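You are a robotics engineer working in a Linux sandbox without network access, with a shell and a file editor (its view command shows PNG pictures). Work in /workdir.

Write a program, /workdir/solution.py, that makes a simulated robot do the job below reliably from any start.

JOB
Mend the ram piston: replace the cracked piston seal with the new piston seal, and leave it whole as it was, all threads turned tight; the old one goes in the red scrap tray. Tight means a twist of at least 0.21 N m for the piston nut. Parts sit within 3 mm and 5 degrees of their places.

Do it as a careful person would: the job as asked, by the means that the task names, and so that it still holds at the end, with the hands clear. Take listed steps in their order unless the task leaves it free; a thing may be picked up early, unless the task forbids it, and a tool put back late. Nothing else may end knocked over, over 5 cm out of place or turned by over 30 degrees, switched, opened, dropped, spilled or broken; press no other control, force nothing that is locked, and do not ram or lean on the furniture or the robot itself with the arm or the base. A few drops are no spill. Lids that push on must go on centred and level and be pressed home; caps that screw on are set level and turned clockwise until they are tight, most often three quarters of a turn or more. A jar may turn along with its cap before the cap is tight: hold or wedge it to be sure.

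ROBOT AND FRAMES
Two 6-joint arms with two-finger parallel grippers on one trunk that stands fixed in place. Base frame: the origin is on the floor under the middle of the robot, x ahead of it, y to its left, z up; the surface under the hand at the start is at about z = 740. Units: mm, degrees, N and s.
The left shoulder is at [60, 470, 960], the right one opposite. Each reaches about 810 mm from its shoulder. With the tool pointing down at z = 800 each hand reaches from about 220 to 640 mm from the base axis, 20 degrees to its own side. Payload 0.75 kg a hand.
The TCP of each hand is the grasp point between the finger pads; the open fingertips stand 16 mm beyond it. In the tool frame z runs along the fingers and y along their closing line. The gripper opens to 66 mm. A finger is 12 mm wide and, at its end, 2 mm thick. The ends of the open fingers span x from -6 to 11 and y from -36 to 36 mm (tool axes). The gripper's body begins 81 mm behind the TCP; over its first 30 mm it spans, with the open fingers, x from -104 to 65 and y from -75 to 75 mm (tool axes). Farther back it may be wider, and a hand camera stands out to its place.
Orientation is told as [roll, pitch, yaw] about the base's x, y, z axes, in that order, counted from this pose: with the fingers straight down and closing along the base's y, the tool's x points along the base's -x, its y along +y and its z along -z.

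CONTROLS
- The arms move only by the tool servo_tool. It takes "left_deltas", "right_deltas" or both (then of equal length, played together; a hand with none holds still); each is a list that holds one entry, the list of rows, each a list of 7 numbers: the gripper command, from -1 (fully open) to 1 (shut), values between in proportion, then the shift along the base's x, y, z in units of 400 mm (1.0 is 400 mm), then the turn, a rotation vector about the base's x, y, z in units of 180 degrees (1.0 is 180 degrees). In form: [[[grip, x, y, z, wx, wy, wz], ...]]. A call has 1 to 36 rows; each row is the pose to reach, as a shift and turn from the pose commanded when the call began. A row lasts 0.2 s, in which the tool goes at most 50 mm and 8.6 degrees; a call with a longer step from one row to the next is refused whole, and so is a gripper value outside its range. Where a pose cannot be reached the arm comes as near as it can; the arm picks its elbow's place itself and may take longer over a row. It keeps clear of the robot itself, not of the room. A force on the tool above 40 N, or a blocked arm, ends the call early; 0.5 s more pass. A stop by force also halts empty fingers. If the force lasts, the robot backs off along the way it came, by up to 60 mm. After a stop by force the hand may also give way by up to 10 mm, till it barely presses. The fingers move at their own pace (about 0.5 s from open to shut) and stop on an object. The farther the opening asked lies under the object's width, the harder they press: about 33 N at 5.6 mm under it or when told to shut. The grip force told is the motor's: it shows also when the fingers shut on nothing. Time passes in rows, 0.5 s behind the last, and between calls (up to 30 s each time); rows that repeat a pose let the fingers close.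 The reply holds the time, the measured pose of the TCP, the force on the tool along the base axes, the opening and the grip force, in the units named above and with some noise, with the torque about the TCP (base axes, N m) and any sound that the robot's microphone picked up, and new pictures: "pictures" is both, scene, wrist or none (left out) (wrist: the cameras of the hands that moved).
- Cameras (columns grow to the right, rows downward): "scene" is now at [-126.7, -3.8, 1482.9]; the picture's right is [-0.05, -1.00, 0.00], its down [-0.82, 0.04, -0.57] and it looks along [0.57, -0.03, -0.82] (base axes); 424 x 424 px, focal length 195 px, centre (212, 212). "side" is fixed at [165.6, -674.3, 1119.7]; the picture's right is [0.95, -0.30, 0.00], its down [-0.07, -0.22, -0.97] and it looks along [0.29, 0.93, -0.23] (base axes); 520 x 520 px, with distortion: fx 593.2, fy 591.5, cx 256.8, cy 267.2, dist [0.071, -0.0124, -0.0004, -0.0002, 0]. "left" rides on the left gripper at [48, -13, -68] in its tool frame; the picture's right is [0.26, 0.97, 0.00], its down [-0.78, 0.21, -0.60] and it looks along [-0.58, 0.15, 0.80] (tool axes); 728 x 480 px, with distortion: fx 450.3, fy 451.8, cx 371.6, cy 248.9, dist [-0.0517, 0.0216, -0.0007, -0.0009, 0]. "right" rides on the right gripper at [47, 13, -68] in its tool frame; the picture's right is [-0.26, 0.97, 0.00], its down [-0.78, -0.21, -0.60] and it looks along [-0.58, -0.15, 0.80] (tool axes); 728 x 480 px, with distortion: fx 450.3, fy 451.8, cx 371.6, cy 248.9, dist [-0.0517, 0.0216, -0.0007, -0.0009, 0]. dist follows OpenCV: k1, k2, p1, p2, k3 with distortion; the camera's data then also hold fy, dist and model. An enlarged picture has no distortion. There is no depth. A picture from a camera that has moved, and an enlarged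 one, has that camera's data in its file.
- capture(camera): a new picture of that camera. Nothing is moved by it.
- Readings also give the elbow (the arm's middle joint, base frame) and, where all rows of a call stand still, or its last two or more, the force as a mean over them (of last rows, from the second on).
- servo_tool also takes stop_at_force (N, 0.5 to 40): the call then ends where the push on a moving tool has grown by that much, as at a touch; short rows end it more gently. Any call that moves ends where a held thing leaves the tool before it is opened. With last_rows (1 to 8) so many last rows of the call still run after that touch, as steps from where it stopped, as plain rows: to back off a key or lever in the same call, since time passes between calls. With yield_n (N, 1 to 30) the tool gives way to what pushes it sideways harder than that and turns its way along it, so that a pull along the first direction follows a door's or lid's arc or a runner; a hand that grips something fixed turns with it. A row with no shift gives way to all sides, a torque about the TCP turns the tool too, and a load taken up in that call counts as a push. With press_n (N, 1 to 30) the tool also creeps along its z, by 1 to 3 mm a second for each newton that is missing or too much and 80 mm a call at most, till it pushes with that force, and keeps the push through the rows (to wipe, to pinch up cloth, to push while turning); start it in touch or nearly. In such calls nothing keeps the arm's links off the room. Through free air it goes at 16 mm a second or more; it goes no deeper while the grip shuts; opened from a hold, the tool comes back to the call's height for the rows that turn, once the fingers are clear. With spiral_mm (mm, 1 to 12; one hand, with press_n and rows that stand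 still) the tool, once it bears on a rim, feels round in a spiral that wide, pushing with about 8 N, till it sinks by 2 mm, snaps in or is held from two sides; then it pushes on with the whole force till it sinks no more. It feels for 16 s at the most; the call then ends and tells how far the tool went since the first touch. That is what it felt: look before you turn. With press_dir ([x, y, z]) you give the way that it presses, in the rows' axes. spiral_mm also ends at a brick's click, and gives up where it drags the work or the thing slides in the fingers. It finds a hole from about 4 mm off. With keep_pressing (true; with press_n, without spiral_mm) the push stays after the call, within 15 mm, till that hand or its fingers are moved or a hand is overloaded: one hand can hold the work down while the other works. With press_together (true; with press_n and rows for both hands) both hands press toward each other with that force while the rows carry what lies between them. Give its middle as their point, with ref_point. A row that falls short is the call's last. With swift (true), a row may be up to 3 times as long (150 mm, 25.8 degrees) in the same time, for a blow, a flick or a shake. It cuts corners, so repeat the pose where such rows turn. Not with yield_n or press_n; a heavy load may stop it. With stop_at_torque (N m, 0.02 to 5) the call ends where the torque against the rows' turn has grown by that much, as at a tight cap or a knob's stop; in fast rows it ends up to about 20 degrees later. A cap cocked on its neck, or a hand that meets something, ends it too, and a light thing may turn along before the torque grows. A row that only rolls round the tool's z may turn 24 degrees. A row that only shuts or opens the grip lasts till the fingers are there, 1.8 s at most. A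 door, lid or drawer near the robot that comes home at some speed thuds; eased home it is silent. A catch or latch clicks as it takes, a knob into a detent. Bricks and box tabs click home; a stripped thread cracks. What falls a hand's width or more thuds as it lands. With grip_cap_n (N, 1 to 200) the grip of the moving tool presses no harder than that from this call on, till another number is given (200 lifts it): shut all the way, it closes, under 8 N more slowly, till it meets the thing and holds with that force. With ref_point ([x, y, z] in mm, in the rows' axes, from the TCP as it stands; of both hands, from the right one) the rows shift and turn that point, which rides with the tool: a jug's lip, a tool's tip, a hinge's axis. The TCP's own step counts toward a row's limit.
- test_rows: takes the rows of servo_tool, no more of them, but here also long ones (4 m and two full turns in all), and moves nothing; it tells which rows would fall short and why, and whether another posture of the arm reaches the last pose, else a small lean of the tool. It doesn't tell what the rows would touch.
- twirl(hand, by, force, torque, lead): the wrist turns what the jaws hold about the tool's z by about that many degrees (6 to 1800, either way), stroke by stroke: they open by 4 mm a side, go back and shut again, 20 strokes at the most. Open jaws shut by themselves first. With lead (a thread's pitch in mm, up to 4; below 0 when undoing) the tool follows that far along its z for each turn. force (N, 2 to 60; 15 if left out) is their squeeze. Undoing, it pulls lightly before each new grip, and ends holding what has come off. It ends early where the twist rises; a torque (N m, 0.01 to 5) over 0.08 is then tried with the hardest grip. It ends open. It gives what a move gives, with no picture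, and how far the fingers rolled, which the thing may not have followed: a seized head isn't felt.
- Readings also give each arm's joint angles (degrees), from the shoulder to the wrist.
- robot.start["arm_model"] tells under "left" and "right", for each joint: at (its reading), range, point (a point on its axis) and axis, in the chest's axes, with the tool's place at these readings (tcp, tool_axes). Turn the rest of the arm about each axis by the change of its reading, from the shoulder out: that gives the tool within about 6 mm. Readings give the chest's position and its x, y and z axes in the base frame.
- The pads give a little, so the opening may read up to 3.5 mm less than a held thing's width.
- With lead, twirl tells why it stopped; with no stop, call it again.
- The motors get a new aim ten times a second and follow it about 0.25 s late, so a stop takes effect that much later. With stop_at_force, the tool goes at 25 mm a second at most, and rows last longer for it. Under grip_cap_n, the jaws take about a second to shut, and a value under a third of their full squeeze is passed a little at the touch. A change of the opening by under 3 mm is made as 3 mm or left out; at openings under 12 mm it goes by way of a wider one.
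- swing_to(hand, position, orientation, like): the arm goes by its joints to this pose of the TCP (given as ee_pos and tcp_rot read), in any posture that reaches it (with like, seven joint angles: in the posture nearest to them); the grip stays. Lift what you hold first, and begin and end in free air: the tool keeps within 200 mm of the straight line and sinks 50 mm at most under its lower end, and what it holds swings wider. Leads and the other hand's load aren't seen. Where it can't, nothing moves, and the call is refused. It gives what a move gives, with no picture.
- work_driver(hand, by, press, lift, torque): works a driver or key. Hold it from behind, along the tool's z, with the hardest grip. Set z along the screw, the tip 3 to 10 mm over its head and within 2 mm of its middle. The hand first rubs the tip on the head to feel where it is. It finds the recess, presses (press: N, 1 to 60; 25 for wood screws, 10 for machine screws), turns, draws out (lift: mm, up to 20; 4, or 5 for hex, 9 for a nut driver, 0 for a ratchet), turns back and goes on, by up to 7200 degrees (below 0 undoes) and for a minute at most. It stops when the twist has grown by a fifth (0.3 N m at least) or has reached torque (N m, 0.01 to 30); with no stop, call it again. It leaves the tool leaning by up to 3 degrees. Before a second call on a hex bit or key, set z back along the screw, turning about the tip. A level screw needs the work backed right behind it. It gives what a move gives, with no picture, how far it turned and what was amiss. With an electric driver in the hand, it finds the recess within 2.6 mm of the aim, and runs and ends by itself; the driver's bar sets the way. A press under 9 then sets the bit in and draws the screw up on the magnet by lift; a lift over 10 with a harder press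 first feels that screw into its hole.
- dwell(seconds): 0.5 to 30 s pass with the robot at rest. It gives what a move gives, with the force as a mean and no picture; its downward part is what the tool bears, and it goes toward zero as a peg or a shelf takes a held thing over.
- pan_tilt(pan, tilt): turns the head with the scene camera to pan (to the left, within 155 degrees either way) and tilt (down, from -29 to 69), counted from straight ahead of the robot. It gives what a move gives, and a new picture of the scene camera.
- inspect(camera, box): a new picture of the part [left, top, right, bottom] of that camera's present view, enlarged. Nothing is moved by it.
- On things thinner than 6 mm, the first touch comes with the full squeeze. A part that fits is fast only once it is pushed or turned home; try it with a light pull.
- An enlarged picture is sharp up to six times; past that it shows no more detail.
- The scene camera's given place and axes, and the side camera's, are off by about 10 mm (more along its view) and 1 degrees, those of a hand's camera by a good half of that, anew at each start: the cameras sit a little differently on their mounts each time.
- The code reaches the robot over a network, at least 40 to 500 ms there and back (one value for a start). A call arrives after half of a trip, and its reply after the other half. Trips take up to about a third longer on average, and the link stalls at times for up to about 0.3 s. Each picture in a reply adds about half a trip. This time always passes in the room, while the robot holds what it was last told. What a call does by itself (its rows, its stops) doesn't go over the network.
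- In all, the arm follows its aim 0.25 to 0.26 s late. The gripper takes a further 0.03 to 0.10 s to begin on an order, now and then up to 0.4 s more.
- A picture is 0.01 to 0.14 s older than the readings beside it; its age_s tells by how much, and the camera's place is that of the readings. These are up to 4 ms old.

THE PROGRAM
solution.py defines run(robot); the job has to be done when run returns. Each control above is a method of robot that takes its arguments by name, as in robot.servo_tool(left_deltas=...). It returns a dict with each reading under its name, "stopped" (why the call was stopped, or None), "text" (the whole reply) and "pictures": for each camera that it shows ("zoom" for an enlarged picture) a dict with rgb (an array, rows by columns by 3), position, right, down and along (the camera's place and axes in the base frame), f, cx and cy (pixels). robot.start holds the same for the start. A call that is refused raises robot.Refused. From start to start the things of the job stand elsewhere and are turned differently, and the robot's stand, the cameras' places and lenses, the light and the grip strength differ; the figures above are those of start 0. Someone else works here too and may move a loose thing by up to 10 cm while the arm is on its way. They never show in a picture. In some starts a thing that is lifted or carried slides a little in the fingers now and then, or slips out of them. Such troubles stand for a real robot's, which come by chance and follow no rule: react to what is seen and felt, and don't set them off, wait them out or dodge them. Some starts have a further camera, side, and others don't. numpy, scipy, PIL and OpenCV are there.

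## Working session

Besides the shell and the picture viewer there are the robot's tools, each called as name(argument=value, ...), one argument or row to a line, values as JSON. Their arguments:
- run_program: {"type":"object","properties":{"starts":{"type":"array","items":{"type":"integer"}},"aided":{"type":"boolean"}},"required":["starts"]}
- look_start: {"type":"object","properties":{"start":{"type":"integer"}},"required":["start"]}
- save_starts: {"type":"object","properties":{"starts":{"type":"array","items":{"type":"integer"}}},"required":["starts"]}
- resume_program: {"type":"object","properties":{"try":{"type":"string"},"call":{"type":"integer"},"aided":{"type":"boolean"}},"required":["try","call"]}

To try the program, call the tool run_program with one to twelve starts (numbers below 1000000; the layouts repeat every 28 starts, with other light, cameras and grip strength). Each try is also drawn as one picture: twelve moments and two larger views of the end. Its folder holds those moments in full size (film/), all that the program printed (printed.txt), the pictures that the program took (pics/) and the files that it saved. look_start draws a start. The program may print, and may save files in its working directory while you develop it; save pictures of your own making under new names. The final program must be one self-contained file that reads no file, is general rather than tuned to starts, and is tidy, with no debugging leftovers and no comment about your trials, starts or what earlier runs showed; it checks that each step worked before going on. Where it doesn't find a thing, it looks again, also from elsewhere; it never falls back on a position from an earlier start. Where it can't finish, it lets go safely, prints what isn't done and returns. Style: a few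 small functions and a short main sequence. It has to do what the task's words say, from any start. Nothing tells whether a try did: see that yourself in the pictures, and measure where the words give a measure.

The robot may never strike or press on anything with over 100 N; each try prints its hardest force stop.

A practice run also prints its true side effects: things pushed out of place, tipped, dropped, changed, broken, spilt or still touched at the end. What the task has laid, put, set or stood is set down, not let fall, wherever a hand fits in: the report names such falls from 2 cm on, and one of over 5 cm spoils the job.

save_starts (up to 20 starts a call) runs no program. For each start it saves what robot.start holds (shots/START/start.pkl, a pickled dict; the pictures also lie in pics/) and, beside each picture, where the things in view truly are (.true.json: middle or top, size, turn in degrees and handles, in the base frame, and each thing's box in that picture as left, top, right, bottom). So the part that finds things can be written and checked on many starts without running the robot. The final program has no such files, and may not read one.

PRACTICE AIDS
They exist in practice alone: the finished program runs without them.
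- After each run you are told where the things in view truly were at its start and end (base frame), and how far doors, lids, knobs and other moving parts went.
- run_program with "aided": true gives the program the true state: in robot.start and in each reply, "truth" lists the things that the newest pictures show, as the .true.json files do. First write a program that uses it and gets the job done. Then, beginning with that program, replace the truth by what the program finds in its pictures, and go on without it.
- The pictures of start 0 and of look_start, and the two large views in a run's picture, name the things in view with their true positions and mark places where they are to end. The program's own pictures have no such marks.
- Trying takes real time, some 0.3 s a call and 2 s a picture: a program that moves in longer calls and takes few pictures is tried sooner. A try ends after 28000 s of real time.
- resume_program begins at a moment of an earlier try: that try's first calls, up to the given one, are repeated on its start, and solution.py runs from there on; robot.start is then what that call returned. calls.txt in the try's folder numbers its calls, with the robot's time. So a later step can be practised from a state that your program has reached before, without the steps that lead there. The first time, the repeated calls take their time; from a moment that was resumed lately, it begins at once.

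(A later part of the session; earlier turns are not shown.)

run_program(
  starts=[103,111,106,107,108,109,110,118,122,123,124,127],
)

```text
start 103: the program ran to its end; ended at 1175 s after 723 calls; force stops 0; side effects: none; picture: runs/031_start103/film.png
truly, at the start (base frame, mm): piston body middle [460.0, 180.0, 854.0], turned -90.0 degrees; guide ring middle [460.0, 180.0, 842.0], turned -90.0 degrees; back-up ring middle [460.0, 180.0, 850.0], turned -90.0 degrees; new piston seal middle [584.0, 423.0, 746.0], turned -166.0 degrees; back-up ring middle [460.0, 180.0, 869.0], turned -90.0 degrees; guide ring middle [460.0, 180.0, 878.0], turned -90.0 degrees; piston end plate middle [460.0, 180.0, 888.0], turned -90.0 degrees; thrust washer middle [460.0, 180.0, 898.0], turned -90.0 degrees; piston nut middle [460.0, 180.0, 909.0], turned -90.0 degrees; cracked piston seal middle [460.0, 180.0, 860.0], turned -90.0 degrees; scrap top [460.0, -105.0, 744.0], turned -90.0 degrees; red scrap tray middle [460.0, -105.0, 757.0], turned -90.0 degrees
truly, at the end (base frame, mm): piston body middle [460.0, 180.0, 854.0], turned -84.0 degrees; guide ring middle [460.0, 180.0, 842.0], turned -85.0 degrees; back-up ring middle [460.0, 180.0, 850.0], turned -85.0 degrees; new piston seal middle [461.0, 180.0, 860.0], turned -167.0 degrees; back-up ring middle [461.0, 180.0, 869.0], turned -90.0 degrees; guide ring middle [460.0, 180.0, 878.0], turned -89.0 degrees; piston end plate middle [460.0, 180.0, 888.0], turned -91.0 degrees; thrust washer middle [460.0, 180.0, 898.0], turned -89.0 degrees; piston nut middle [460.0, 180.0, 909.0], turned -165.0 degrees; cracked piston seal middle [445.0, -116.0, 750.0], turned -176.0 degrees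; scrap top [462.0, -104.0, 744.0], turned -90.0 degrees; red scrap tray middle [462.0, -104.0, 757.0], turned -90.0 degrees; leaflet middle [707.0, 84.0, 873.0], turned -102.0 degrees
46.5] F [2.2, -2.3, 3.9] Tz 0.09 w 29.1
    #692 l roll(1) -60.4 [462.3 184.8 922.2] [ -0.6  -0.4 152.9] F [2.3, -1.5, 2.2] Tz 0.09 w 29.1
    #694 l jaws(1) 50.0 [462.4 184.9 922.2] [ -0.8  -0.3 152.8] F [0.5, -0.4, -0.2] Tz -0.01 w 50.2
    #696 l roll(2) 299.5 [461.5 184.8 922. ] [-0.2 -0.4 91.6] F [-0.3, 0.1, 0.3] Tz -0.06 w 50.2
    #697 l jaws(1) 0.0 [461.7 185.  922. ] [-0.3 -0.5 92. ] F [1.7, -1.0, -0.2] Tz -0.08 w 29.1
    #698 l push(1) -4.0 -> 3.9 [461.8 185.  921.9] [-0.3 -0.5 92.1] F [4.4, -3.0, 7.6] Tz -0.13 w 29.1
    #699 l roll(1) -120.0 [461.6 185.  921.5] [  0.3  -0.4 -26.9] F [-0.2, 0.5, 1.8] Tz 0.12 w 29.1
    #700 l roll(1) -120.0 [461.7 185.  920.9] [   1.2    0.2 -146.7] F [2.3, -1.9, 5.0] Tz 0.1 w 29.1
    #701 l roll(1) -60.2 [461.7 185.  920.6] [ -1.   -0.7 152.7] F [2.5, -1.0, 2.3] Tz 0.14 w 29.1
    #703 l jaws(1) 50.0 [461.7 185.1 920.6] [ -1.1  -0.7 153.4] F [1.2, -0.2, -0.6] Tz -0.02 w 50.2
    #705 l roll(2) 300.3 [462.  184.9 919.9] [-0.6 -1.  93. ] F [3.4, -3.3, 1.4] Tz -0.05 w 50.2
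    #707 l settle(2) miss [-0.3 -0.2  1.3 -0.2 -0.3 -0.5] [461.8 184.5 920.7] [ 0.4  0.1 94.1] F [-4.0, 3.2, -1.9] Tz 0.03 w 50.2
    #708 l jaws(1) 0.0 [462.  184.5 920.7] [ 0.3  0.  94.1] F [0.4, -0.9, 0.1] Tz 0.0 w 29.1
    #709 l push(1) -4.0 -> 4.0 [462.1 184.5 920.7] [ 0.2  0.  94.1] F [0.2, 0.1, 4.3] Tz 0.02 w 29.1
    #710 l roll(1) -120.0 [461.8 184.9 920.2] [  0.5   0.4 -25.4] F [-4.2, 2.3, 0.1] Tz 0.12 w 29.1
   !! #711 stopped in row 13 (left hand): the torque grew by the amount asked; the commanded pose is now the measured one []
    #711 l roll(1) -120.0 [462.  185.2 919.7] [   0.6    0.7 -132.7] F [-2.8, 3.5, 0.3] Tz -0.69 w 29.4
    #712 l roll(1) -3.0 [461.8 185.1 919.7] [   0.6    0.8 -133.5] F [-5.8, 3.6, -0.2] Tz 0.19 w 29.1
    #713 l roll(1) -3.0 [461.9 185.4 919.7] [   0.3    0.8 -135.6] F [-3.4, 1.0, -0.1] Tz 0.69 w 29.1
    #715 l jaws(1) 50.0 [461.8 185.3 919.6] [   0.4    0.8 -134.4] F [1.3, -0.4, 1.1] Tz -0.07 w 50.2
    #716 l jaws(1) 66.0 [461.9 185.4 919.5] [   0.4    0.8 -134.2] F [1.4, -0.7, 0.7] Tz -0.08 w 66.0
    #717 l roll(1) 98.8 [462.3 184.1 915.4] [  0.3  -0.3 -36.2] F [6.2, -3.4, 0.8] Tz -0.05 w 66.0
    #720 fit piston nut on ram q 0.82 [461.7 185.  900.5] [  -1.2    1.  -133.8] moved [-0.6 -0.4 -1. ] tilt 1.2
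      truth []
>> #720 t 1170 clear_hands 
    #723 l settle(1) miss [-0.3 -0.6  0.6 -0.1 -0.3 -0.3] [ 400.3  330.6 1019.4] [0.1 0.3 0.3] F [4.4, -2.1, 1.1] Tz 0.0 w 66.0
cpu 37.170901081000004

start 111: the program ran to its end; ended at 1289 s after 731 calls; force stops 1, the hardest at 40 N; side effects: none; picture: runs/031_start111/film.png
truly, at the start (base frame, mm): piston body middle [460.0, 130.0, 854.0], turned -90.0 degrees; guide ring middle [460.0, 130.0, 842.0], turned -90.0 degrees; back-up ring middle [460.0, 130.0, 850.0], turned -90.0 degrees; new piston seal middle [370.0, 266.0, 746.0], turned -18.0 degrees; back-up ring middle [460.0, 130.0, 869.0], turned -90.0 degrees; guide ring middle [460.0, 130.0, 878.0], turned -90.0 degrees; piston end plate middle [460.0, 130.0, 888.0], turned -90.0 degrees; thrust washer middle [460.0, 130.0, 898.0], turned -90.0 degrees; piston nut middle [460.0, 130.0, 909.0], turned -90.0 degrees; cracked piston seal middle [460.0, 130.0, 860.0], turned -90.0 degrees; scrap top [460.0, -155.0, 744.0], turned -90.0 degrees; red scrap tray middle [460.0, -155.0, 757.0], turned -90.0 degrees
truly, at the end (base frame, mm): piston body middle [460.0, 130.0, 854.0], turned -95.0 degrees; guide ring middle [460.0, 130.0, 842.0], turned -99.0 degrees; back-up ring middle [460.0, 130.0, 850.0], turned -93.0 degrees; new piston seal middle [460.0, 130.0, 860.0], turned -15.0 degrees; back-up ring middle [460.0, 130.0, 869.0], turned -85.0 degrees; guide ring middle [461.0, 130.0, 878.0], turned -91.0 degrees; piston end plate middle [460.0, 130.0, 888.0], turned -91.0 degrees; thrust washer middle [460.0, 130.0, 898.0], turned -90.0 degrees; piston nut middle [460.0, 130.0, 909.0], turned -179.0 degrees;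 cracked piston seal middle [460.0, -154.0, 750.0], turned 179.0 degrees; scrap top [461.0, -155.0, 744.0], turned -90.0 degrees; red scrap tray middle [461.0, -155.0, 757.0], turned -90.0 degrees; leaflet middle [706.0, 245.0, 873.0], turned -108.0 degrees
 w 29.1
    #695 l jaws(1) 50.0 [458.4 121.2 923.7] [  0.6   0.7 147. ] F [-3.4, 2.2, -0.8] Tz -0.01 w 50.1
    #697 l roll(2) 299.9 [458.8 122.8 921. ] [ 0.2  0.2 86.7] F [-2.6, 1.7, -0.5] Tz -0.1 w 50.1
    #698 l settle(1) miss [-0.4 -0.1  0.4  0.2 -0.2 -0.5] [459.  122.  923.8] [-0.   0.3 87.4] F [-2.7, 3.5, -1.7] Tz -0.06 w 50.1
    #699 l jaws(1) 0.0 [458.7 121.8 923.9] [ 0.1  0.3 87.4] F [-2.7, 1.1, -0.3] Tz 0.0 w 29.1
    #703 l push(4) -4.0 -> 3.9 [458.8 121.7 923.8] [-0.1  0.2 87.3] F [4.2, -3.8, 8.4] Tz -0.04 w 29.1
    #704 l roll(1) -120.0 [458.6 122.1 923.3] [ -0.1  -0.3 -31.9] F [2.7, -2.7, 9.3] Tz 0.12 w 29.1
    #705 l roll(1) -120.0 [458.9 122.6 923. ] [  -0.4   -0.9 -151.9] F [1.5, -1.2, 2.1] Tz 0.12 w 29.1
    #706 l roll(1) -61.1 [458.8 122.1 922.6] [ -0.1   0.6 147.3] F [-2.6, 2.6, -0.8] Tz 0.1 w 29.1
    #708 l jaws(1) 50.0 [459.1 121.1 922.8] [ -0.2   0.9 147.1] F [3.8, -3.6, -0.1] Tz -0.06 w 50.1
    #710 l roll(2) 299.5 [458.1 122.  920.9] [-0.3  0.4 86.4] F [-1.8, 3.0, -2.3] Tz -0.1 w 50.1
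    #712 l settle(2) miss [ 0.2 -0.  -1.4 -0.   0.3 -0.4] [458.4 121.9 924.3] [-0.2 -0.2 87.1] F [-2.7, 2.0, -1.0] Tz 0.07 w 50.1
    #713 l jaws(1) 0.0 [458.5 121.7 924.3] [-0.3 -0.1 86.9] F [-2.1, 1.8, 0.3] Tz 0.11 w 29.1
    #717 l push(4) -4.0 -> 3.9 [458.6 121.7 924.2] [-0.3 -0.1 86.9] F [-2.4, 3.1, 4.3] Tz -0.03 w 29.1
    #718 l roll(1) -120.0 [458.2 122.2 923.5] [  0.   -0.6 -32.5] F [1.5, -2.0, 7.5] Tz 0.12 w 29.1
   !! #719 stopped in row 13 (left hand): the torque grew by the amount asked; the commanded pose is now the measured one []
    #719 l roll(1) -120.0 [459.2 122.5 922.9] [  -0.2   -0.9 -147.2] F [1.6, -0.1, 0.4] Tz -0.63 w 29.3
    #720 l roll(1) -3.0 [459.1 122.4 922.9] [  -0.1   -0.8 -147.7] F [-0.4, -1.0, 0.8] Tz 0.22 w 29.1
    #721 l roll(1) -3.0 [459.1 122.8 922.9] [  -0.2   -0.8 -150.2] F [-3.4, 1.5, -1.0] Tz 0.69 w 29.1
    #723 l jaws(1) 50.0 [459.3 122.8 922.9] [  -0.2   -0.9 -149. ] F [-0.7, 0.7, -1.0] Tz -0.06 w 50.1
    #724 l jaws(1) 66.0 [459.3 122.7 922.7] [  -0.    -0.8 -149. ] F [-1.4, 0.8, -0.1] Tz -0.02 w 65.9
    #725 l roll(1) 108.2 [457.7 120.2 922.7] [ -1.5  -0.2 -41.3] F [1.4, -1.3, 0.3] Tz -0.04 w 65.9
    #728 fit piston nut on ram q 0.83 [458.3 121.9 901.9] [  -2.6   -0.5 -147.5] moved [-0.8 -0.4 -0.1] tilt 2.0
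      truth []
>> #728 t 1283 clear_hands 
    #731 l settle(1) miss [ 0.7 -1.1 -0.6 -0.1 -0.4 -0.1] [ 399.3  331.1 1020.6] [0.1 0.4 0.1] F [2.1, -1.0, 0.8] Tz 0.09 w 65.9
cpu 39.531231084

start 106: the program ran to its end; ended at 1350 s after 707 calls; force stops 0; side effects: none; picture: runs/031_start106/film.png
truly, at the start (base frame, mm): piston body middle [460.0, 180.0, 854.0], turned -90.0 degrees; guide ring middle [460.0, 180.0, 842.0], turned -90.0 degrees; back-up ring middle [460.0, 180.0, 850.0], turned -90.0 degrees; new piston seal middle [342.0, 287.0, 746.0], turned -158.0 degrees; back-up ring middle [460.0, 180.0, 869.0], turned -90.0 degrees; guide ring middle [460.0, 180.0, 878.0], turned -90.0 degrees; piston end plate middle [460.0, 180.0, 888.0], turned -90.0 degrees; thrust washer middle [460.0, 180.0, 898.0], turned -90.0 degrees; piston nut middle [460.0, 180.0, 909.0], turned -90.0 degrees; cracked piston seal middle [460.0, 180.0, 860.0], turned -90.0 degrees; scrap top [460.0, -105.0, 744.0], turned -90.0 degrees; red scrap tray middle [460.0, -105.0, 757.0], turned -90.0 degrees
truly, at the end (base frame, mm): piston body middle [460.0, 180.0, 854.0], turned -97.0 degrees; guide ring middle [461.0, 180.0, 842.0], turned -97.0 degrees; back-up ring middle [461.0, 180.0, 850.0], turned -97.0 degrees; new piston seal middle [460.0, 180.0, 860.0], turned -161.0 degrees; back-up ring middle [460.0, 180.0, 869.0], turned -101.0 degrees; guide ring middle [460.0, 180.0, 878.0], turned -91.0 degrees; piston end plate middle [460.0, 180.0, 888.0], turned -90.0 degrees; thrust washer middle [460.0, 180.0, 898.0], turned -91.0 degrees; piston nut middle [460.0, 180.0, 909.0], turned -156.0 degrees; cracked piston seal middle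 [448.0, -99.0, 750.0], turned 179.0 degrees; scrap top [460.0, -105.0, 744.0], turned -90.0 degrees; red scrap tray middle [460.0, -105.0, 757.0], turned -90.0 degrees; leaflet middle [744.0, 152.0, 873.0], turned -70.0 degrees
.6] F [0.8, -1.9, 0.6] Tz 0.09 w 29.0
    #670 l roll(1) -120.0 [460.3 179.7 924.3] [  -0.6   -0.4 -146.7] F [-2.7, 1.4, 0.0] Tz 0.09 w 29.0
    #671 l roll(1) -61.2 [460.2 180.5 924.3] [  0.4  -0.  152.2] F [0.4, -1.6, 5.5] Tz 0.11 w 29.0
    #673 l jaws(1) 50.0 [460.6 180.1 924.4] [  0.1   0.  152.2] F [1.7, -0.9, 0.7] Tz -0.01 w 50.0
    #675 l roll(2) 299.4 [461.5 180.5 924.2] [ 0.  -0.1 91.5] F [2.8, -2.0, 0.5] Tz -0.06 w 50.0
    #677 l settle(2) miss [-0.2 -0.6  0.9 -0.1  0.1 -0.2] [460.7 180.8 922.7] [ 0.  -0.1 91.8] F [5.8, -3.3, -0.2] Tz -0.02 w 50.0
    #678 l jaws(1) 0.0 [460.8 182.1 922.5] [ 0.3 -0.2 91.9] F [1.9, -1.1, -0.2] Tz -0.03 w 28.8
    #680 l push(2) -4.0 -> 3.9 [460.9 182.1 922.4] [ 0.2 -0.1 91.9] F [5.0, -2.9, 5.1] Tz -0.08 w 28.8
    #681 l roll(1) -120.0 [462.7 179.3 921.8] [ -0.7  -0.7 -27.7] F [8.2, -5.8, 0.5] Tz 0.09 w 28.8
    #682 l roll(1) -120.0 [459.4 179.1 921.4] [  -0.6   -0.4 -147.7] F [2.5, -1.2, 2.3] Tz 0.08 w 28.8
    #683 l roll(1) -60.3 [459.5 181.  921.2] [  0.4  -0.  152.1] F [2.3, -1.9, 1.7] Tz 0.06 w 28.8
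    #685 l jaws(1) 50.0 [457.4 181.8 921.4] [  1.2  -0.2 151.9] F [-1.9, 2.3, -1.1] Tz -0.08 w 49.8
    #687 l roll(2) 299.5 [457.2 181.  920.2] [ 0.7  0.4 91.1] F [0.0, 0.9, -0.7] Tz -0.03 w 49.8
    #690 l settle(3) miss [ 0.  -0.   1.3  0.   0.1  0. ] [460.5 180.2 921. ] [-0.1 -0.  91.4] F [3.3, -2.3, -0.5] Tz -0.02 w 49.8
    #691 l jaws(1) 0.0 [461.  181.  921.1] [ 0.1 -0.2 91.4] F [3.8, -1.9, 0.9] Tz -0.04 w 29.0
    #695 l push(4) -4.0 -> 3.9 [461.1 181.1 921. ] [-0.2 -0.1 91.5] F [0.8, 0.4, 3.5] Tz -0.05 w 28.8
    #696 l roll(1) -120.0 [462.  179.7 920.3] [ -0.4  -0.5 -28.2] F [3.0, -1.2, 0.8] Tz 0.07 w 28.8
   !! #697 stopped in row 12 (left hand): the torque grew by the amount asked; the commanded pose is now the measured one []
    #697 l roll(1) -120.0 [460.5 179.1 920. ] [  -0.3   -0.6 -128.8] F [2.7, -0.9, 1.0] Tz -0.55 w 28.8
    #698 l roll(1) -3.0 [460.5 179.1 919.9] [  -0.3   -0.6 -128.7] F [0.1, -2.6, 1.3] Tz 0.58 w 28.8
    #700 l jaws(1) 50.0 [460.  178.7 920. ] [  -0.5   -0.6 -127.4] F [-1.2, 1.7, -0.5] Tz -0.06 w 49.8
    #701 l jaws(1) 66.0 [460.2 179.2 920.1] [  -0.3   -0.4 -127.2] F [-1.8, 0.9, -0.7] Tz -0.04 w 65.9
    #702 l roll(1) 91.3 [461.  178.2 920. ] [ -0.7  -0.4 -36.7] F [2.0, -1.9, 0.2] Tz -0.04 w 65.9
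    #705 fit piston nut on ram q 0.81 [460.2 180.5 901.4] [  -2.9    0.7 -128. ] moved [-1.2  1.3 -0.3] tilt 2.4
      truth []
>> #705 t 1345 clear_hands 
cpu 36.86121307

start 107: the program ran to its end; ended at 1217 s after 712 calls; force stops 0; side effects: none; picture: runs/031_start107/film.png
truly, at the start (base frame, mm): piston body middle [460.0, 180.0, 854.0], turned -90.0 degrees; guide ring middle [460.0, 180.0, 842.0], turned -90.0 degrees; back-up ring middle [460.0, 180.0, 850.0], turned -90.0 degrees; new piston seal middle [458.0, 355.0, 746.0], turned 130.0 degrees; back-up ring middle [460.0, 180.0, 869.0], turned -90.0 degrees; guide ring middle [460.0, 180.0, 878.0], turned -90.0 degrees; piston end plate middle [460.0, 180.0, 888.0], turned -90.0 degrees; thrust washer middle [460.0, 180.0, 898.0], turned -90.0 degrees; piston nut middle [460.0, 180.0, 909.0], turned -90.0 degrees; cracked piston seal middle [460.0, 180.0, 860.0], turned -90.0 degrees; scrap top [460.0, -105.0, 744.0], turned -90.0 degrees; red scrap tray middle [460.0, -105.0, 757.0], turned -90.0 degrees
truly, at the end (base frame, mm): piston body middle [460.0, 180.0, 854.0], turned -91.0 degrees; guide ring middle [460.0, 179.0, 842.0], turned -91.0 degrees; back-up ring middle [460.0, 179.0, 850.0], turned -95.0 degrees; new piston seal middle [460.0, 179.0, 860.0], turned 133.0 degrees; back-up ring middle [459.0, 179.0, 869.0], turned -91.0 degrees; guide ring middle [459.0, 180.0, 878.0], turned -91.0 degrees; piston end plate middle [460.0, 180.0, 888.0], turned -89.0 degrees; thrust washer middle [460.0, 180.0, 898.0], turned -90.0 degrees; piston nut middle [460.0, 180.0, 909.0], turned -41.0 degrees; cracked piston seal middle [452.0, -117.0, 750.0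], turned -177.0 degrees; scrap top [460.0, -105.0, 744.0], turned -90.0 degrees; red scrap tray middle [460.0, -105.0, 757.0], turned -90.0 degrees; leaflet middle [723.0, 287.0, 873.0], turned -88.0 degrees
0.8 -145.6] F [2.5, -1.7, 5.7] Tz 0.08 w 29.1
    #674 l roll(1) -59.8 [462.2 182.8 923.6] [ -1.   -0.4 154.9] F [4.8, -3.8, 2.8] Tz 0.13 w 29.1
    #676 l jaws(1) 50.0 [463.3 183.  923.6] [ -1.5  -0.6 154.6] F [5.5, -2.4, 1.1] Tz -0.03 w 50.0
    #678 l roll(2) 300.2 [461.7 181.  925.1] [-0.8 -0.5 93.8] F [2.0, -1.3, -0.5] Tz -0.06 w 50.0
    #680 l settle(2) miss [ 0.5 -0.5 -0.4  0.  -0.1 -0.4] [459.3 182.7 924.1] [ 0.1  0.1 95.2] F [-1.7, 0.7, -0.7] Tz 0.06 w 50.0
    #681 l jaws(1) 0.0 [461.  182.4 923.8] [-0.3 -0.2 95.2] F [0.0, -0.5, -0.3] Tz 0.01 w 29.1
    #684 l push(3) -4.0 -> 4.0 [461.1 182.4 923.8] [-0.4 -0.1 95.2] F [0.8, -1.7, 4.4] Tz 0.02 w 29.1
    #685 l roll(1) -120.0 [460.1 183.4 923.4] [  0.5   0.4 -24.1] F [-5.8, 4.1, 1.8] Tz 0.12 w 29.1
    #686 l roll(1) -120.0 [461.4 183.4 922.6] [   0.8    0.8 -144.2] F [0.2, 1.6, 4.9] Tz 0.09 w 29.1
    #687 l roll(1) -60.9 [461.6 182.8 922.2] [ -0.7  -0.7 154.7] F [3.3, -3.6, 5.8] Tz 0.07 w 29.1
    #689 l jaws(1) 50.0 [463.  182.4 922.3] [ -1.2  -0.8 154.6] F [2.9, -2.6, 0.1] Tz 0.01 w 50.0
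    #691 l roll(2) 299.6 [463.4 181.4 924.9] [-0.6 -0.9 93.4] F [2.7, -1.7, 0.7] Tz -0.06 w 50.0
    #694 l settle(3) miss [ 0.2 -0.2  0.4 -0.1 -0.1 -0. ] [459.6 182.4 921.7] [ 0.2 -0.  94.2] F [-2.0, 0.8, -1.4] Tz 0.03 w 50.0
    #695 l jaws(1) 0.0 [460.9 182.6 921.5] [-0.2 -0.1 94.3] F [3.5, -2.4, -0.9] Tz 0.05 w 29.1
    #699 l push(4) -4.0 -> 4.1 [461.  182.6 921.6] [-0.1 -0.1 94.3] F [-0.9, 0.4, 2.0] Tz 0.03 w 29.1
    #700 l roll(1) -120.0 [460.5 183.4 921.1] [  0.7   0.5 -25.2] F [-1.3, 0.6, 2.7] Tz 0.09 w 29.1
   !! #701 stopped in row 13 (left hand): the torque grew by the amount asked; the commanded pose is now the measured one []
    #701 l roll(1) -120.0 [461.  183.3 920.4] [   0.6    1.1 -130.9] F [-1.6, 1.7, -0.1] Tz -0.59 w 29.1
    #702 l roll(1) -3.0 [461.  183.3 920.3] [   0.5    1.  -131.3] F [0.9, -2.3, 2.3] Tz 0.5 w 29.1
    #703 l roll(1) -3.0 [461.  183.5 920.3] [   0.5    1.1 -134. ] F [-1.6, -0.9, 0.6] Tz 0.75 w 29.1
    #705 l jaws(1) 50.0 [461.8 182.4 920.1] [   0.6    0.6 -132.9] F [2.7, -2.6, 0.8] Tz -0.07 w 50.0
    #706 l jaws(1) 66.0 [460.8 182.7 920.1] [   0.2    0.8 -132.8] F [-1.8, 1.5, -0.1] Tz 0.02 w 66.0
    #707 l roll(1) 99.0 [462.2 184.  914.6] [  1.   -0.5 -34.1] F [6.0, -3.4, 0.1] Tz -0.04 w 66.0
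    #710 fit piston nut on ram q 0.82 [461.6 183.5 900.1] [  -1.1    0.4 -132.1] moved [-0.6  0.2 -1.3] tilt 0.9
      truth []
>> #710 t 1213 clear_hands 
cpu 40.554014334

start 108: the program ran to its end; ended at 1238 s after 759 calls; force stops 0; side effects: none; picture: runs/031_start108/film.png
truly, at the start (base frame, mm): piston body middle [460.0, 180.0, 854.0], turned -90.0 degrees; guide ring middle [460.0, 180.0, 842.0], turned -90.0 degrees; back-up ring middle [460.0, 180.0, 850.0], turned -90.0 degrees; new piston seal middle [526.0, 376.0, 746.0], turned -17.0 degrees; back-up ring middle [460.0, 180.0, 869.0], turned -90.0 degrees; guide ring middle [460.0, 180.0, 878.0], turned -90.0 degrees; piston end plate middle [460.0, 180.0, 888.0], turned -90.0 degrees; thrust washer middle [460.0, 180.0, 898.0], turned -90.0 degrees; piston nut middle [460.0, 180.0, 909.0], turned -90.0 degrees; cracked piston seal middle [460.0, 180.0, 860.0], turned -90.0 degrees; scrap top [460.0, -105.0, 744.0], turned -90.0 degrees; red scrap tray middle [460.0, -105.0, 757.0], turned -90.0 degrees
truly, at the end (base frame, mm): piston body middle [460.0, 180.0, 854.0], turned -95.0 degrees; guide ring middle [460.0, 180.0, 842.0], turned -93.0 degrees; back-up ring middle [460.0, 180.0, 850.0], turned -93.0 degrees; new piston seal middle [460.0, 180.0, 860.0], turned -10.0 degrees; back-up ring middle [459.0, 180.0, 869.0], turned -93.0 degrees; guide ring middle [459.0, 180.0, 878.0], turned -96.0 degrees; piston end plate middle [460.0, 180.0, 888.0], turned -91.0 degrees; thrust washer middle [460.0, 180.0, 898.0], turned -90.0 degrees; piston nut middle [460.0, 180.0, 909.0], turned -162.0 degrees; cracked piston seal middle [462.0, -108.0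, 750.0], turned -180.0 degrees; scrap top [461.0, -105.0, 744.0], turned -90.0 degrees; red scrap tray middle [461.0, -105.0, 757.0], turned -90.0 degrees; leaflet middle [714.0, 161.0, 873.0], turned -80.0 degrees
.2   -0.5 -144.9] F [0.3, -0.7, 1.4] Tz 0.06 w 29.0
    #722 l roll(1) -60.6 [459.4 181.6 924.1] [ -0.4   0.3 154.8] F [2.4, -1.6, 5.0] Tz 0.09 w 29.0
    #724 l jaws(1) 50.0 [459.5 181.7 924. ] [ -0.4   0.2 155. ] F [0.6, 0.0, -0.4] Tz 0.0 w 50.2
    #726 l roll(2) 300.2 [458.7 180.8 924.1] [-0.4  0.2 94.8] F [-0.4, 0.4, -1.1] Tz -0.05 w 50.2
    #727 l jaws(1) 0.0 [459.4 181.2 924.3] [-0.6  0.  95.2] F [2.4, -0.6, 0.4] Tz -0.04 w 29.0
    #731 l push(4) -4.0 -> 3.9 [459.4 181.3 924.2] [-0.7 -0.  95.3] F [-0.2, 1.2, 1.3] Tz -0.06 w 29.0
    #732 l roll(1) -120.0 [459.2 181.5 923.8] [ -0.5  -0.4 -24.1] F [0.1, 1.9, 2.6] Tz 0.06 w 29.0
    #733 l roll(1) -120.0 [459.6 181.5 923.1] [   0.2   -0.8 -143.7] F [3.2, -3.0, 2.8] Tz 0.09 w 29.0
    #734 l roll(1) -61.5 [459.7 181.2 922.8] [ -0.6   0.6 154.6] F [5.1, -2.7, 6.3] Tz 0.11 w 29.0
    #736 l jaws(1) 50.0 [459.6 181.  922.9] [ -0.6   0.7 154.8] F [1.9, -1.7, -0.3] Tz -0.04 w 50.2
    #738 l roll(2) 300.0 [459.8 180.5 923.2] [-0.9  0.3 94.7] F [3.9, -2.4, -0.2] Tz 0.0 w 50.2
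    #740 l settle(2) miss [-0.7  0.5 -0.2  0.2  0.3 -0.2] [459.3 180.7 922.8] [-0.3 -0.1 95. ] F [3.2, -1.2, 1.0] Tz -0.06 w 50.2
    #741 l jaws(1) 0.0 [459.4 180.8 922.9] [-0.4 -0.2 95.1] F [-1.2, 1.1, 0.5] Tz 0.06 w 29.0
    #745 l push(4) -4.0 -> 3.9 [459.5 180.9 922.8] [-0.4 -0.2 95.1] F [1.1, 0.1, 2.9] Tz -0.09 w 29.0
    #746 l roll(1) -120.0 [459.1 181.5 922.6] [  0.1   0.  -24.5] F [-3.9, 4.1, 2.9] Tz 0.09 w 29.0
   !! #747 stopped in row 13 (left hand): the torque grew by the amount asked; the commanded pose is now the measured one []
    #747 l roll(1) -120.0 [459.8 181.3 922. ] [   0.2    0.4 -130.6] F [-0.9, 1.6, 0.7] Tz -0.6 w 29.3
    #748 l roll(1) -3.0 [459.7 181.2 922. ] [   0.3    0.3 -131. ] F [-0.5, 0.3, -0.3] Tz 0.36 w 29.0
    #749 l roll(1) -3.0 [459.8 181.3 921.9] [   0.1    0.2 -133.7] F [3.3, -3.5, 4.0] Tz 0.62 w 29.0
    #751 l jaws(1) 50.0 [460.6 180.6 921.8] [   0.2   -0.1 -132.8] F [3.5, -2.5, 0.8] Tz -0.08 w 50.2
    #752 l jaws(1) 66.0 [460.7 181.4 921.9] [   0.4    0.1 -132.8] F [-2.0, 2.2, -0.4] Tz 0.0 w 66.0
    #753 l roll(1) 98.5 [461.1 181.8 921.8] [  0.4  -0.2 -34.2] F [1.7, -1.2, -0.3] Tz -0.03 w 66.0
    #756 fit piston nut on ram q 0.79 [459.2 181.8 901.2] [ 0.9  1.7 47.2] moved [-0.8  1.3 -1.1] tilt 1.9
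      truth []
>> #756 t 1232 clear_hands 
    #759 l settle(1) miss [ 0.5 -0.3  0.1 -0.  -0.2  0.5] [ 399.5  330.3 1019.9] [ 0.   0.2 -0.5] F [3.5, -2.3, 1.3] Tz 0.04 w 66.0
cpu 44.705952546

start 109: the program ran to its end; ended at 1124 s after 656 calls; force stops 0; side effects: none; picture: runs/031_start109/film.png
truly, at the start (base frame, mm): piston body middle [460.0, 180.0, 854.0], turned -90.0 degrees; guide ring middle [460.0, 180.0, 842.0], turned -90.0 degrees; back-up ring middle [460.0, 180.0, 850.0], turned -90.0 degrees; new piston seal middle [418.0, 301.0, 746.0], turned 103.0 degrees; back-up ring middle [460.0, 180.0, 869.0], turned -90.0 degrees; guide ring middle [460.0, 180.0, 878.0], turned -90.0 degrees; piston end plate middle [460.0, 180.0, 888.0], turned -90.0 degrees; thrust washer middle [460.0, 180.0, 898.0], turned -90.0 degrees; piston nut middle [460.0, 180.0, 909.0], turned -90.0 degrees; cracked piston seal middle [460.0, 180.0, 860.0], turned -90.0 degrees; scrap top [460.0, -105.0, 744.0], turned -90.0 degrees; red scrap tray middle [460.0, -105.0, 757.0], turned -90.0 degrees
truly, at the end (base frame, mm): piston body middle [460.0, 180.0, 854.0], turned -98.0 degrees; guide ring middle [460.0, 179.0, 842.0], turned -99.0 degrees; back-up ring middle [460.0, 179.0, 850.0], turned -99.0 degrees; new piston seal middle [460.0, 180.0, 860.0], turned 108.0 degrees; back-up ring middle [460.0, 180.0, 869.0], turned -101.0 degrees; guide ring middle [459.0, 180.0, 878.0], turned -91.0 degrees; piston end plate middle [460.0, 180.0, 888.0], turned -91.0 degrees; thrust washer middle [460.0, 180.0, 898.0], turned -45.0 degrees; piston nut middle [460.0, 180.0, 909.0], turned -172.0 degrees; cracked piston seal middle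 [461.0, -112.0, 750.0], turned 174.0 degrees; scrap top [461.0, -105.0, 744.0], turned -90.0 degrees; red scrap tray middle [461.0, -105.0, 757.0], turned -90.0 degrees; leaflet middle [734.0, 180.0, 873.0], turned -108.0 degrees
 176.7 927.3] [ -0.3  -0.4 -26.3] F [1.6, 0.2, 0.0] Tz 0.07 w 29.2
    #624 l roll(1) -120.0 [458.3 176.6 926.8] [  -0.    -0.4 -146.5] F [-0.3, -1.3, -0.2] Tz 0.13 w 29.2
    #625 l roll(1) -60.1 [458.1 177.1 926.5] [ -0.1   0.3 153.8] F [-0.2, -0.2, 0.4] Tz 0.1 w 29.2
    #627 l jaws(1) 50.0 [458.5 176.8 926.4] [ -0.3   0.3 153.7] F [4.0, -2.1, 0.6] Tz 0.02 w 50.0
    #629 l roll(2) 300.1 [458.5 177.  926.4] [-0.3  0.1 93.1] F [1.0, -0.8, 0.0] Tz -0.04 w 50.0
    #630 l jaws(1) 0.0 [459.  176.9 926.4] [-0.4  0.1 93.3] F [3.3, -2.6, 1.4] Tz -0.1 w 29.2
    #633 l push(3) -4.0 -> 3.8 [459.  176.9 926.2] [-0.6  0.1 93.6] F [4.1, -2.5, 5.7] Tz -0.01 w 29.2
    #634 l roll(1) -120.0 [458.9 177.  925.9] [ -0.5  -0.2 -25.6] F [-0.6, 0.9, 1.0] Tz 0.08 w 29.2
    #635 l roll(1) -120.0 [458.6 177.1 925.3] [  -0.1   -0.6 -145.5] F [2.8, -2.7, 4.6] Tz 0.11 w 29.2
    #636 l roll(1) -60.9 [458.6 177.2 925. ] [ -0.5   0.5 153.3] F [3.0, -1.2, 3.7] Tz 0.11 w 29.2
    #638 l jaws(1) 50.0 [458.1 178.3 925.3] [ -0.1   0.3 154. ] F [-2.5, 1.8, -1.3] Tz -0.07 w 50.0
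    #640 l roll(2) 300.4 [458.2 178.  924.7] [-0.3  0.1 94. ] F [1.9, -1.3, -0.4] Tz -0.08 w 50.0
    #641 l jaws(1) 0.0 [458.6 177.8 924.8] [-0.4  0.1 94.1] F [2.8, -2.6, 0.2] Tz -0.08 w 29.2
    #642 l push(1) -4.0 -> 3.9 [458.7 177.7 924.7] [-0.5  0.2 94.4] F [3.0, -2.7, 5.1] Tz -0.12 w 29.2
    #643 l roll(1) -120.0 [459.3 176.8 924.3] [ -0.6  -0.6 -25. ] F [-1.3, 0.3, 1.0] Tz 0.08 w 29.2
   !! #644 stopped in row 13 (left hand): the torque grew by the amount asked; the commanded pose is now the measured one []
    #644 l roll(1) -120.0 [458.  176.3 924.1] [   0.1   -0.8 -141.3] F [-1.2, 2.1, 0.1] Tz -0.46 w 29.2
    #645 l roll(1) -3.0 [457.9 176.3 924.1] [   0.1   -0.8 -141.9] F [-2.2, 0.4, 0.0] Tz 0.54 w 28.8
    #646 l roll(1) -3.0 [457.8 176.3 924. ] [   0.    -0.8 -144.6] F [-1.7, 1.5, 0.1] Tz 0.58 w 28.8
    #648 l jaws(1) 50.0 [458.5 175.8 924.3] [   0.1   -1.1 -144.1] F [0.8, -1.0, 0.9] Tz -0.05 w 50.0
    #649 l jaws(1) 66.0 [457.5 176.  924.3] [  -0.2   -0.8 -144.1] F [-2.7, 1.2, -0.8] Tz -0.04 w 65.9
    #650 l roll(1) 108.1 [458.4 175.9 921.8] [ -0.7  -0.7 -36. ] F [0.7, -1.1, -0.7] Tz -0.02 w 65.9
    #653 fit piston nut on ram q 0.79 [458.2 177.5 902.5] [ -4.2   0.1 -85.4] moved [-0.1  1.9 -1.6] tilt 3.8
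      truth []
>> #653 t 1117 clear_hands 
    #656 l settle(1) miss [-0.5  0.1  1.1 -0.2  0.1 -0.1] [ 400.5  329.9 1018.9] [ 0.2 -0.1  0.1] F [1.4, -1.9, 0.4] Tz 0.02 w 65.9
cpu 40.492612693

start 110: the program ran to its end; ended at 288 s after 158 calls; force stops 0; side effects: none; picture: runs/031_start110/film.png
truly, at the start (base frame, mm): piston body middle [460.0, 130.0, 854.0], turned -90.0 degrees; guide ring middle [460.0, 130.0, 842.0], turned -90.0 degrees; back-up ring middle [460.0, 130.0, 850.0], turned -90.0 degrees; new piston seal middle [531.0, 7.0, 746.0], turned -136.0 degrees; back-up ring middle [460.0, 130.0, 869.0], turned -90.0 degrees; guide ring middle [460.0, 130.0, 878.0], turned -90.0 degrees; piston end plate middle [460.0, 130.0, 888.0], turned -90.0 degrees; thrust washer middle [460.0, 130.0, 898.0], turned -90.0 degrees; piston nut middle [460.0, 130.0, 909.0], turned -90.0 degrees; cracked piston seal middle [460.0, 130.0, 860.0], turned -90.0 degrees; scrap top [460.0, -155.0, 744.0], turned -90.0 degrees; red scrap tray middle [460.0, -155.0, 757.0], turned -90.0 degrees
truly, at the end (base frame, mm): piston body middle [460.0, 130.0, 854.0], turned -90.0 degrees; guide ring middle [460.0, 130.0, 842.0], turned -90.0 degrees; back-up ring middle [460.0, 130.0, 850.0], turned -90.0 degrees; new piston seal middle [531.0, 7.0, 746.0], turned -136.0 degrees; back-up ring middle [460.0, 130.0, 869.0], turned -90.0 degrees; guide ring middle [460.0, 130.0, 878.0], turned -90.0 degrees; piston end plate middle [460.0, 130.0, 889.0], turned -90.0 degrees; thrust washer middle [460.0, 130.0, 899.0], turned -90.0 degrees; piston nut middle [181.0, 106.0, 747.0], turned -143.0 degrees; cracked piston seal middle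 [460.0, 130.0, 860.0], turned -90.0 degrees; scrap top [460.0, -155.0, 744.0], turned -90.0 degrees; red scrap tray middle [460.0, -155.0, 757.0], turned -90.0 degrees
6. -18.   0.] tilt 0.0
    #119 search [474.  322.  741.3] 0.30
    #119 fit piston nut on table q 0.00 [474.  322.  741.3] [0. 0. 0.] moved [-26. -42.   0.] tilt 0.0
    #121 search [538.  320.  741.3] 0.30
    #121 fit piston nut on table q 0.00 [538.  320.  741.3] [0. 0. 0.] moved [ 38. -44.   0.] tilt 0.0
    #125 l settle(2) miss [ 0.7 -1.5 -3.9  0.1 -0.  -0.1] [ 399.3   61.5 1003.9] [-0.1  0.   0.1] F [2.2, -2.3, 0.5] Tz 0.03 w 65.7
    #126 search [ 300.  -300.   741.3] 0.31
    #127 search [468.  400.  741.3] 0.32
    #130 l settle(2) miss [-0.8 -0.1 -1.9  0.2  0.4 -0. ] [ 300.8  300.1 1001.9] [-0.2 -0.4  0. ] F [0.4, 0.5, -0.9] Tz -0.06 w 65.7
    #131 search [ 296.  -300.   741.3] 0.31
    #132 search [404.  480.  741.3] 0.37
    #135 l settle(1) miss [-1.2  0.2 -0.2 -0.1  0.1  0.1] [408.7 479.8 796. ] [ 0.1 -0.1 -0.1] F [4.0, 0.5, -0.6] Tz -0.02 w 65.7
    #136 search [374.  466.  741.3] 0.31
    #136 fit piston nut on table q 0.00 [374.  466.  741.3] [0. 0. 0.] moved [-30. -14.   0.] tilt 0.0
    #138 search [362.  450.  741.3] 0.31
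    #138 fit piston nut on table q 0.00 [362.  450.  741.3] [0. 0. 0.] moved [-42. -30.   0.] tilt 0.0
    #140 search [420.  436.  741.3] 0.32
    #140 fit piston nut on table q 0.00 [420.  436.  741.3] [0. 0. 0.] moved [ 16. -44.   0.] tilt 0.0
    #142 l settle(1) miss [-1.   0.4 -1.1  0.1  0.2  0.5] [ 401.   329.6 1021.1] [-0.1 -0.2 -0.5] F [3.5, -1.5, 0.4] Tz -0.07 w 65.7
    #144 search [ 296.  -300.   741.3] 0.30
    #145 search [588.  560.  741.3] 0.37
    #148 l settle(1) miss [ 0.1 -0.4  0.6  0.1  0.2  0.1] [588.  560.4 796.6] [ -0.2 -12.2  -0.1] F [-4.6, -0.5, -0.4] Tz -0.03 w 65.7
    #149 search [552.  570.  741.3] 0.30
    #149 fit piston nut on table q 0.00 [552.  570.  741.3] [0. 0. 0.] moved [-36.  10.   0.] tilt 0.0
    #151 l settle(1) miss [-0.   0.2  1.9  0.1 -0.1 -0.1] [573.1 559.8 815.3] [ -0.  -11.9   0.1] F [6.5, 1.5, -2.3] Tz 0.0 w 65.7
    #152 search [548.  560.  741.3] 0.30
    #152 fit piston nut on table q 0.00 [548.  560.  741.3] [0. 0. 0.] moved [-40.   0.   0.] tilt 0.0
    #154 search [612.  516.  741.3] 0.33
    #154 fit piston nut on table q 0.00 [612.  516.  741.3] [0. 0. 0.] moved [ 24. -44.   0.] tilt 0.0
    #156 l settle(1) miss [-1.8  1.3 -1.3  0.3  0.5  0.1] [ 401.8  328.7 1021.3] [-0.3 -0.5 -0.1] F [4.0, -1.1, 1.9] Tz -0.03 w 65.7
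Stopped: the piston nut was not found. Not done: take apart, scrap old seal, build up, tighten nut
>> #156 t 284 clear_hands 
cpu 14.631682098

start 118: the program ran to its end; ended at 636 s after 351 calls; force stops 0; side effects: none; picture: runs/031_start118/film.png
truly, at the start (base frame, mm): piston body middle [460.0, 180.0, 854.0], turned -90.0 degrees; guide ring middle [460.0, 180.0, 842.0], turned -90.0 degrees; back-up ring middle [460.0, 180.0, 850.0], turned -90.0 degrees; new piston seal middle [521.0, 319.0, 746.0], turned -73.0 degrees; back-up ring middle [460.0, 180.0, 869.0], turned -90.0 degrees; guide ring middle [460.0, 180.0, 878.0], turned -90.0 degrees; piston end plate middle [460.0, 180.0, 888.0], turned -90.0 degrees; thrust washer middle [460.0, 180.0, 898.0], turned -90.0 degrees; piston nut middle [460.0, 180.0, 909.0], turned -90.0 degrees; cracked piston seal middle [460.0, 180.0, 860.0], turned -90.0 degrees; scrap top [460.0, -105.0, 744.0], turned -90.0 degrees; red scrap tray middle [460.0, -105.0, 757.0], turned -90.0 degrees; leaflet middle [734.0, 306.0, 873.0], turned -84.0 degrees
truly, at the end (base frame, mm): piston body middle [314.0, 105.0, 763.0], turned 161.0 degrees; guide ring middle [312.0, 93.0, 764.0], turned 164.0 degrees; back-up ring middle [314.0, 102.0, 764.0], turned 164.0 degrees; new piston seal middle [521.0, 319.0, 746.0], turned -73.0 degrees; back-up ring middle [290.0, 299.0, 743.0], turned -90.0 degrees; guide ring middle [363.0, 340.0, 745.0], turned -90.0 degrees; piston end plate middle [441.0, 50.0, 746.0], turned -90.0 degrees; thrust washer middle [442.0, 308.0, 744.0], turned -90.0 degrees; piston nut middle [359.0, 250.0, 747.0], turned -146.0 degrees; cracked piston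 seal middle [455.0, -113.0, 750.0], turned 169.0 degrees; scrap top [460.0, -105.0, 744.0], turned -90.0 degrees; red scrap tray middle [460.0, -105.0, 757.0], turned -90.0 degrees; leaflet middle [734.0, 306.0, 873.0], turned -84.0 degrees
ed [ 1.4 -2.4 -1.3] tilt 1.5
    #312 l settle(5) miss [-0.1  0.2 -1.   0.  -0.1  0.2] [315.1  18.8 799.8] [-0.   0.1 -0.2] F [-1.3, 1.5, -0.8] Tz 0.04 w 65.5
    #313 l jaws(1) 0.0 [315.4  18.6 799.9] [-0.1  0.1 -0.2] F [2.9, -5.5, 1.6] Tz 0.03 w 33.1
    #315 l push(2) 20.0 -> -0.4 [314.7  19.8 820.3] [ 0.1  0.2 -0.2] F [-0.9, 2.0, -6.1] Tz 0.02 w 33.1
>> #315 t 576 mount piston body
KEEP k0315 #315 t 575.9
>> #315 t 576 take_aim piston body
   !! #316 stopped in row 6 (left hand): the held thing left the tool; the commanded pose is now the measured one ['heard: thud']
      truth []
      truth []
piston body: stopped in row 6 (left hand): the held thing left the tool; the commanded pose is now the measured one; trying again
>> #316 t 579 recover piston body
    #318 l jaws(1) 66.0 [316.6  17.7 940.5] [-0.8 -0.5 -0.3] F [-1.1, 0.8, -0.1] Tz -0.01 w 66.1
>> #318 t 582 take piston body
    #320 search [269.2 -26.7 740.1] 0.20
    #322 l settle(1) miss [-2.1 -0.1  1.5  0.   0.  -0.2] [303.8  17.4 853.6] [-0.  -0.   0.2] F [2.9, -5.9, -0.7] Tz 0.04 w 66.1
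    #323 search [269.2 -26.7 740.1] 0.19
    #325 l settle(1) miss [-0.  -0.8 -0.7 -0.4 -0.4  0. ] [316.7  28.1 835.8] [ 0.4  0.4 -0. ] F [-4.8, 6.3, -0.2] Tz 0.07 w 66.1
    #326 search [269.2 -26.7 740.1] 0.20
    #328 search [312.   88.  740.1] 0.28
    #330 l settle(1) miss [ 0.1  1.1 -1.1  0.2  0.3 -0.1] [ 419.9  248.9 1001.1] [-0.2 -0.3  0.1] F [2.4, -1.2, 0.0] Tz -0.04 w 66.1
    #331 search [312.   88.  740.1] 0.28
    #332 search [648.  440.  740.1] 0.32
    #334 l settle(1) miss [ 0.4 -0.6  1.6 -0.1 -0.7  0. ] [399.6 480.6 998.4] [ 0.1  0.7 -0. ] F [-2.6, -0.4, -2.9] Tz 0.07 w 66.1
    #335 search [312.   88.  740.1] 0.27
    #336 search [628.  376.  740.1] 0.34
    #339 l settle(2) miss [-0.2  1.8  3.4  0.1  0.1 -0. ] [400.2  58.2 996.6] [-0.1 -0.1  0. ] F [8.4, -9.8, 2.4] Tz -0.1 w 66.1
    #340 search [312.   88.  740.1] 0.27
    #341 search [560.  388.  740.1] 0.29
    #343 l settle(1) miss [ 0.8 -2.   2.8 -0.4 -0.3 -0.4] [299.2 302.  997.2] [0.4 0.3 0.4] F [-2.7, 1.2, -1.9] Tz 0.04 w 66.1
    #344 search [312.   88.  740.1] 0.27
    #345 search [640.  164.  740.1] 0.32
    #347 l settle(1) miss [-1.5 -2.2  0.6 -0.2  0.3  0.2] [501.5 382.2 999.4] [ 0.2 -0.3 -0.2] F [5.4, -0.2, 0.4] Tz -0.03 w 66.1
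    #348 search [312.   88.  740.1] 0.28
    #349 search [648.  300.  740.1] 0.35
Stopped: the piston body was not found. Not done: build up, tighten nut
>> #349 t 632 clear_hands 
cpu 24.044136687

start 122: the program ran to its end; ended at 1253 s after 703 calls; force stops 0; side effects: none; picture: runs/031_start122/film.png
truly, at the start (base frame, mm): piston body middle [460.0, 180.0, 854.0], turned -90.0 degrees; guide ring middle [460.0, 180.0, 842.0], turned -90.0 degrees; back-up ring middle [460.0, 180.0, 850.0], turned -90.0 degrees; new piston seal middle [495.0, 376.0, 746.0], turned -133.0 degrees; back-up ring middle [460.0, 180.0, 869.0], turned -90.0 degrees; guide ring middle [460.0, 180.0, 878.0], turned -90.0 degrees; piston end plate middle [460.0, 180.0, 888.0], turned -90.0 degrees; thrust washer middle [460.0, 180.0, 898.0], turned -90.0 degrees; piston nut middle [460.0, 180.0, 909.0], turned -90.0 degrees; cracked piston seal middle [460.0, 180.0, 860.0], turned -90.0 degrees; scrap top [460.0, -105.0, 744.0], turned -90.0 degrees; red scrap tray middle [460.0, -105.0, 757.0], turned -90.0 degrees
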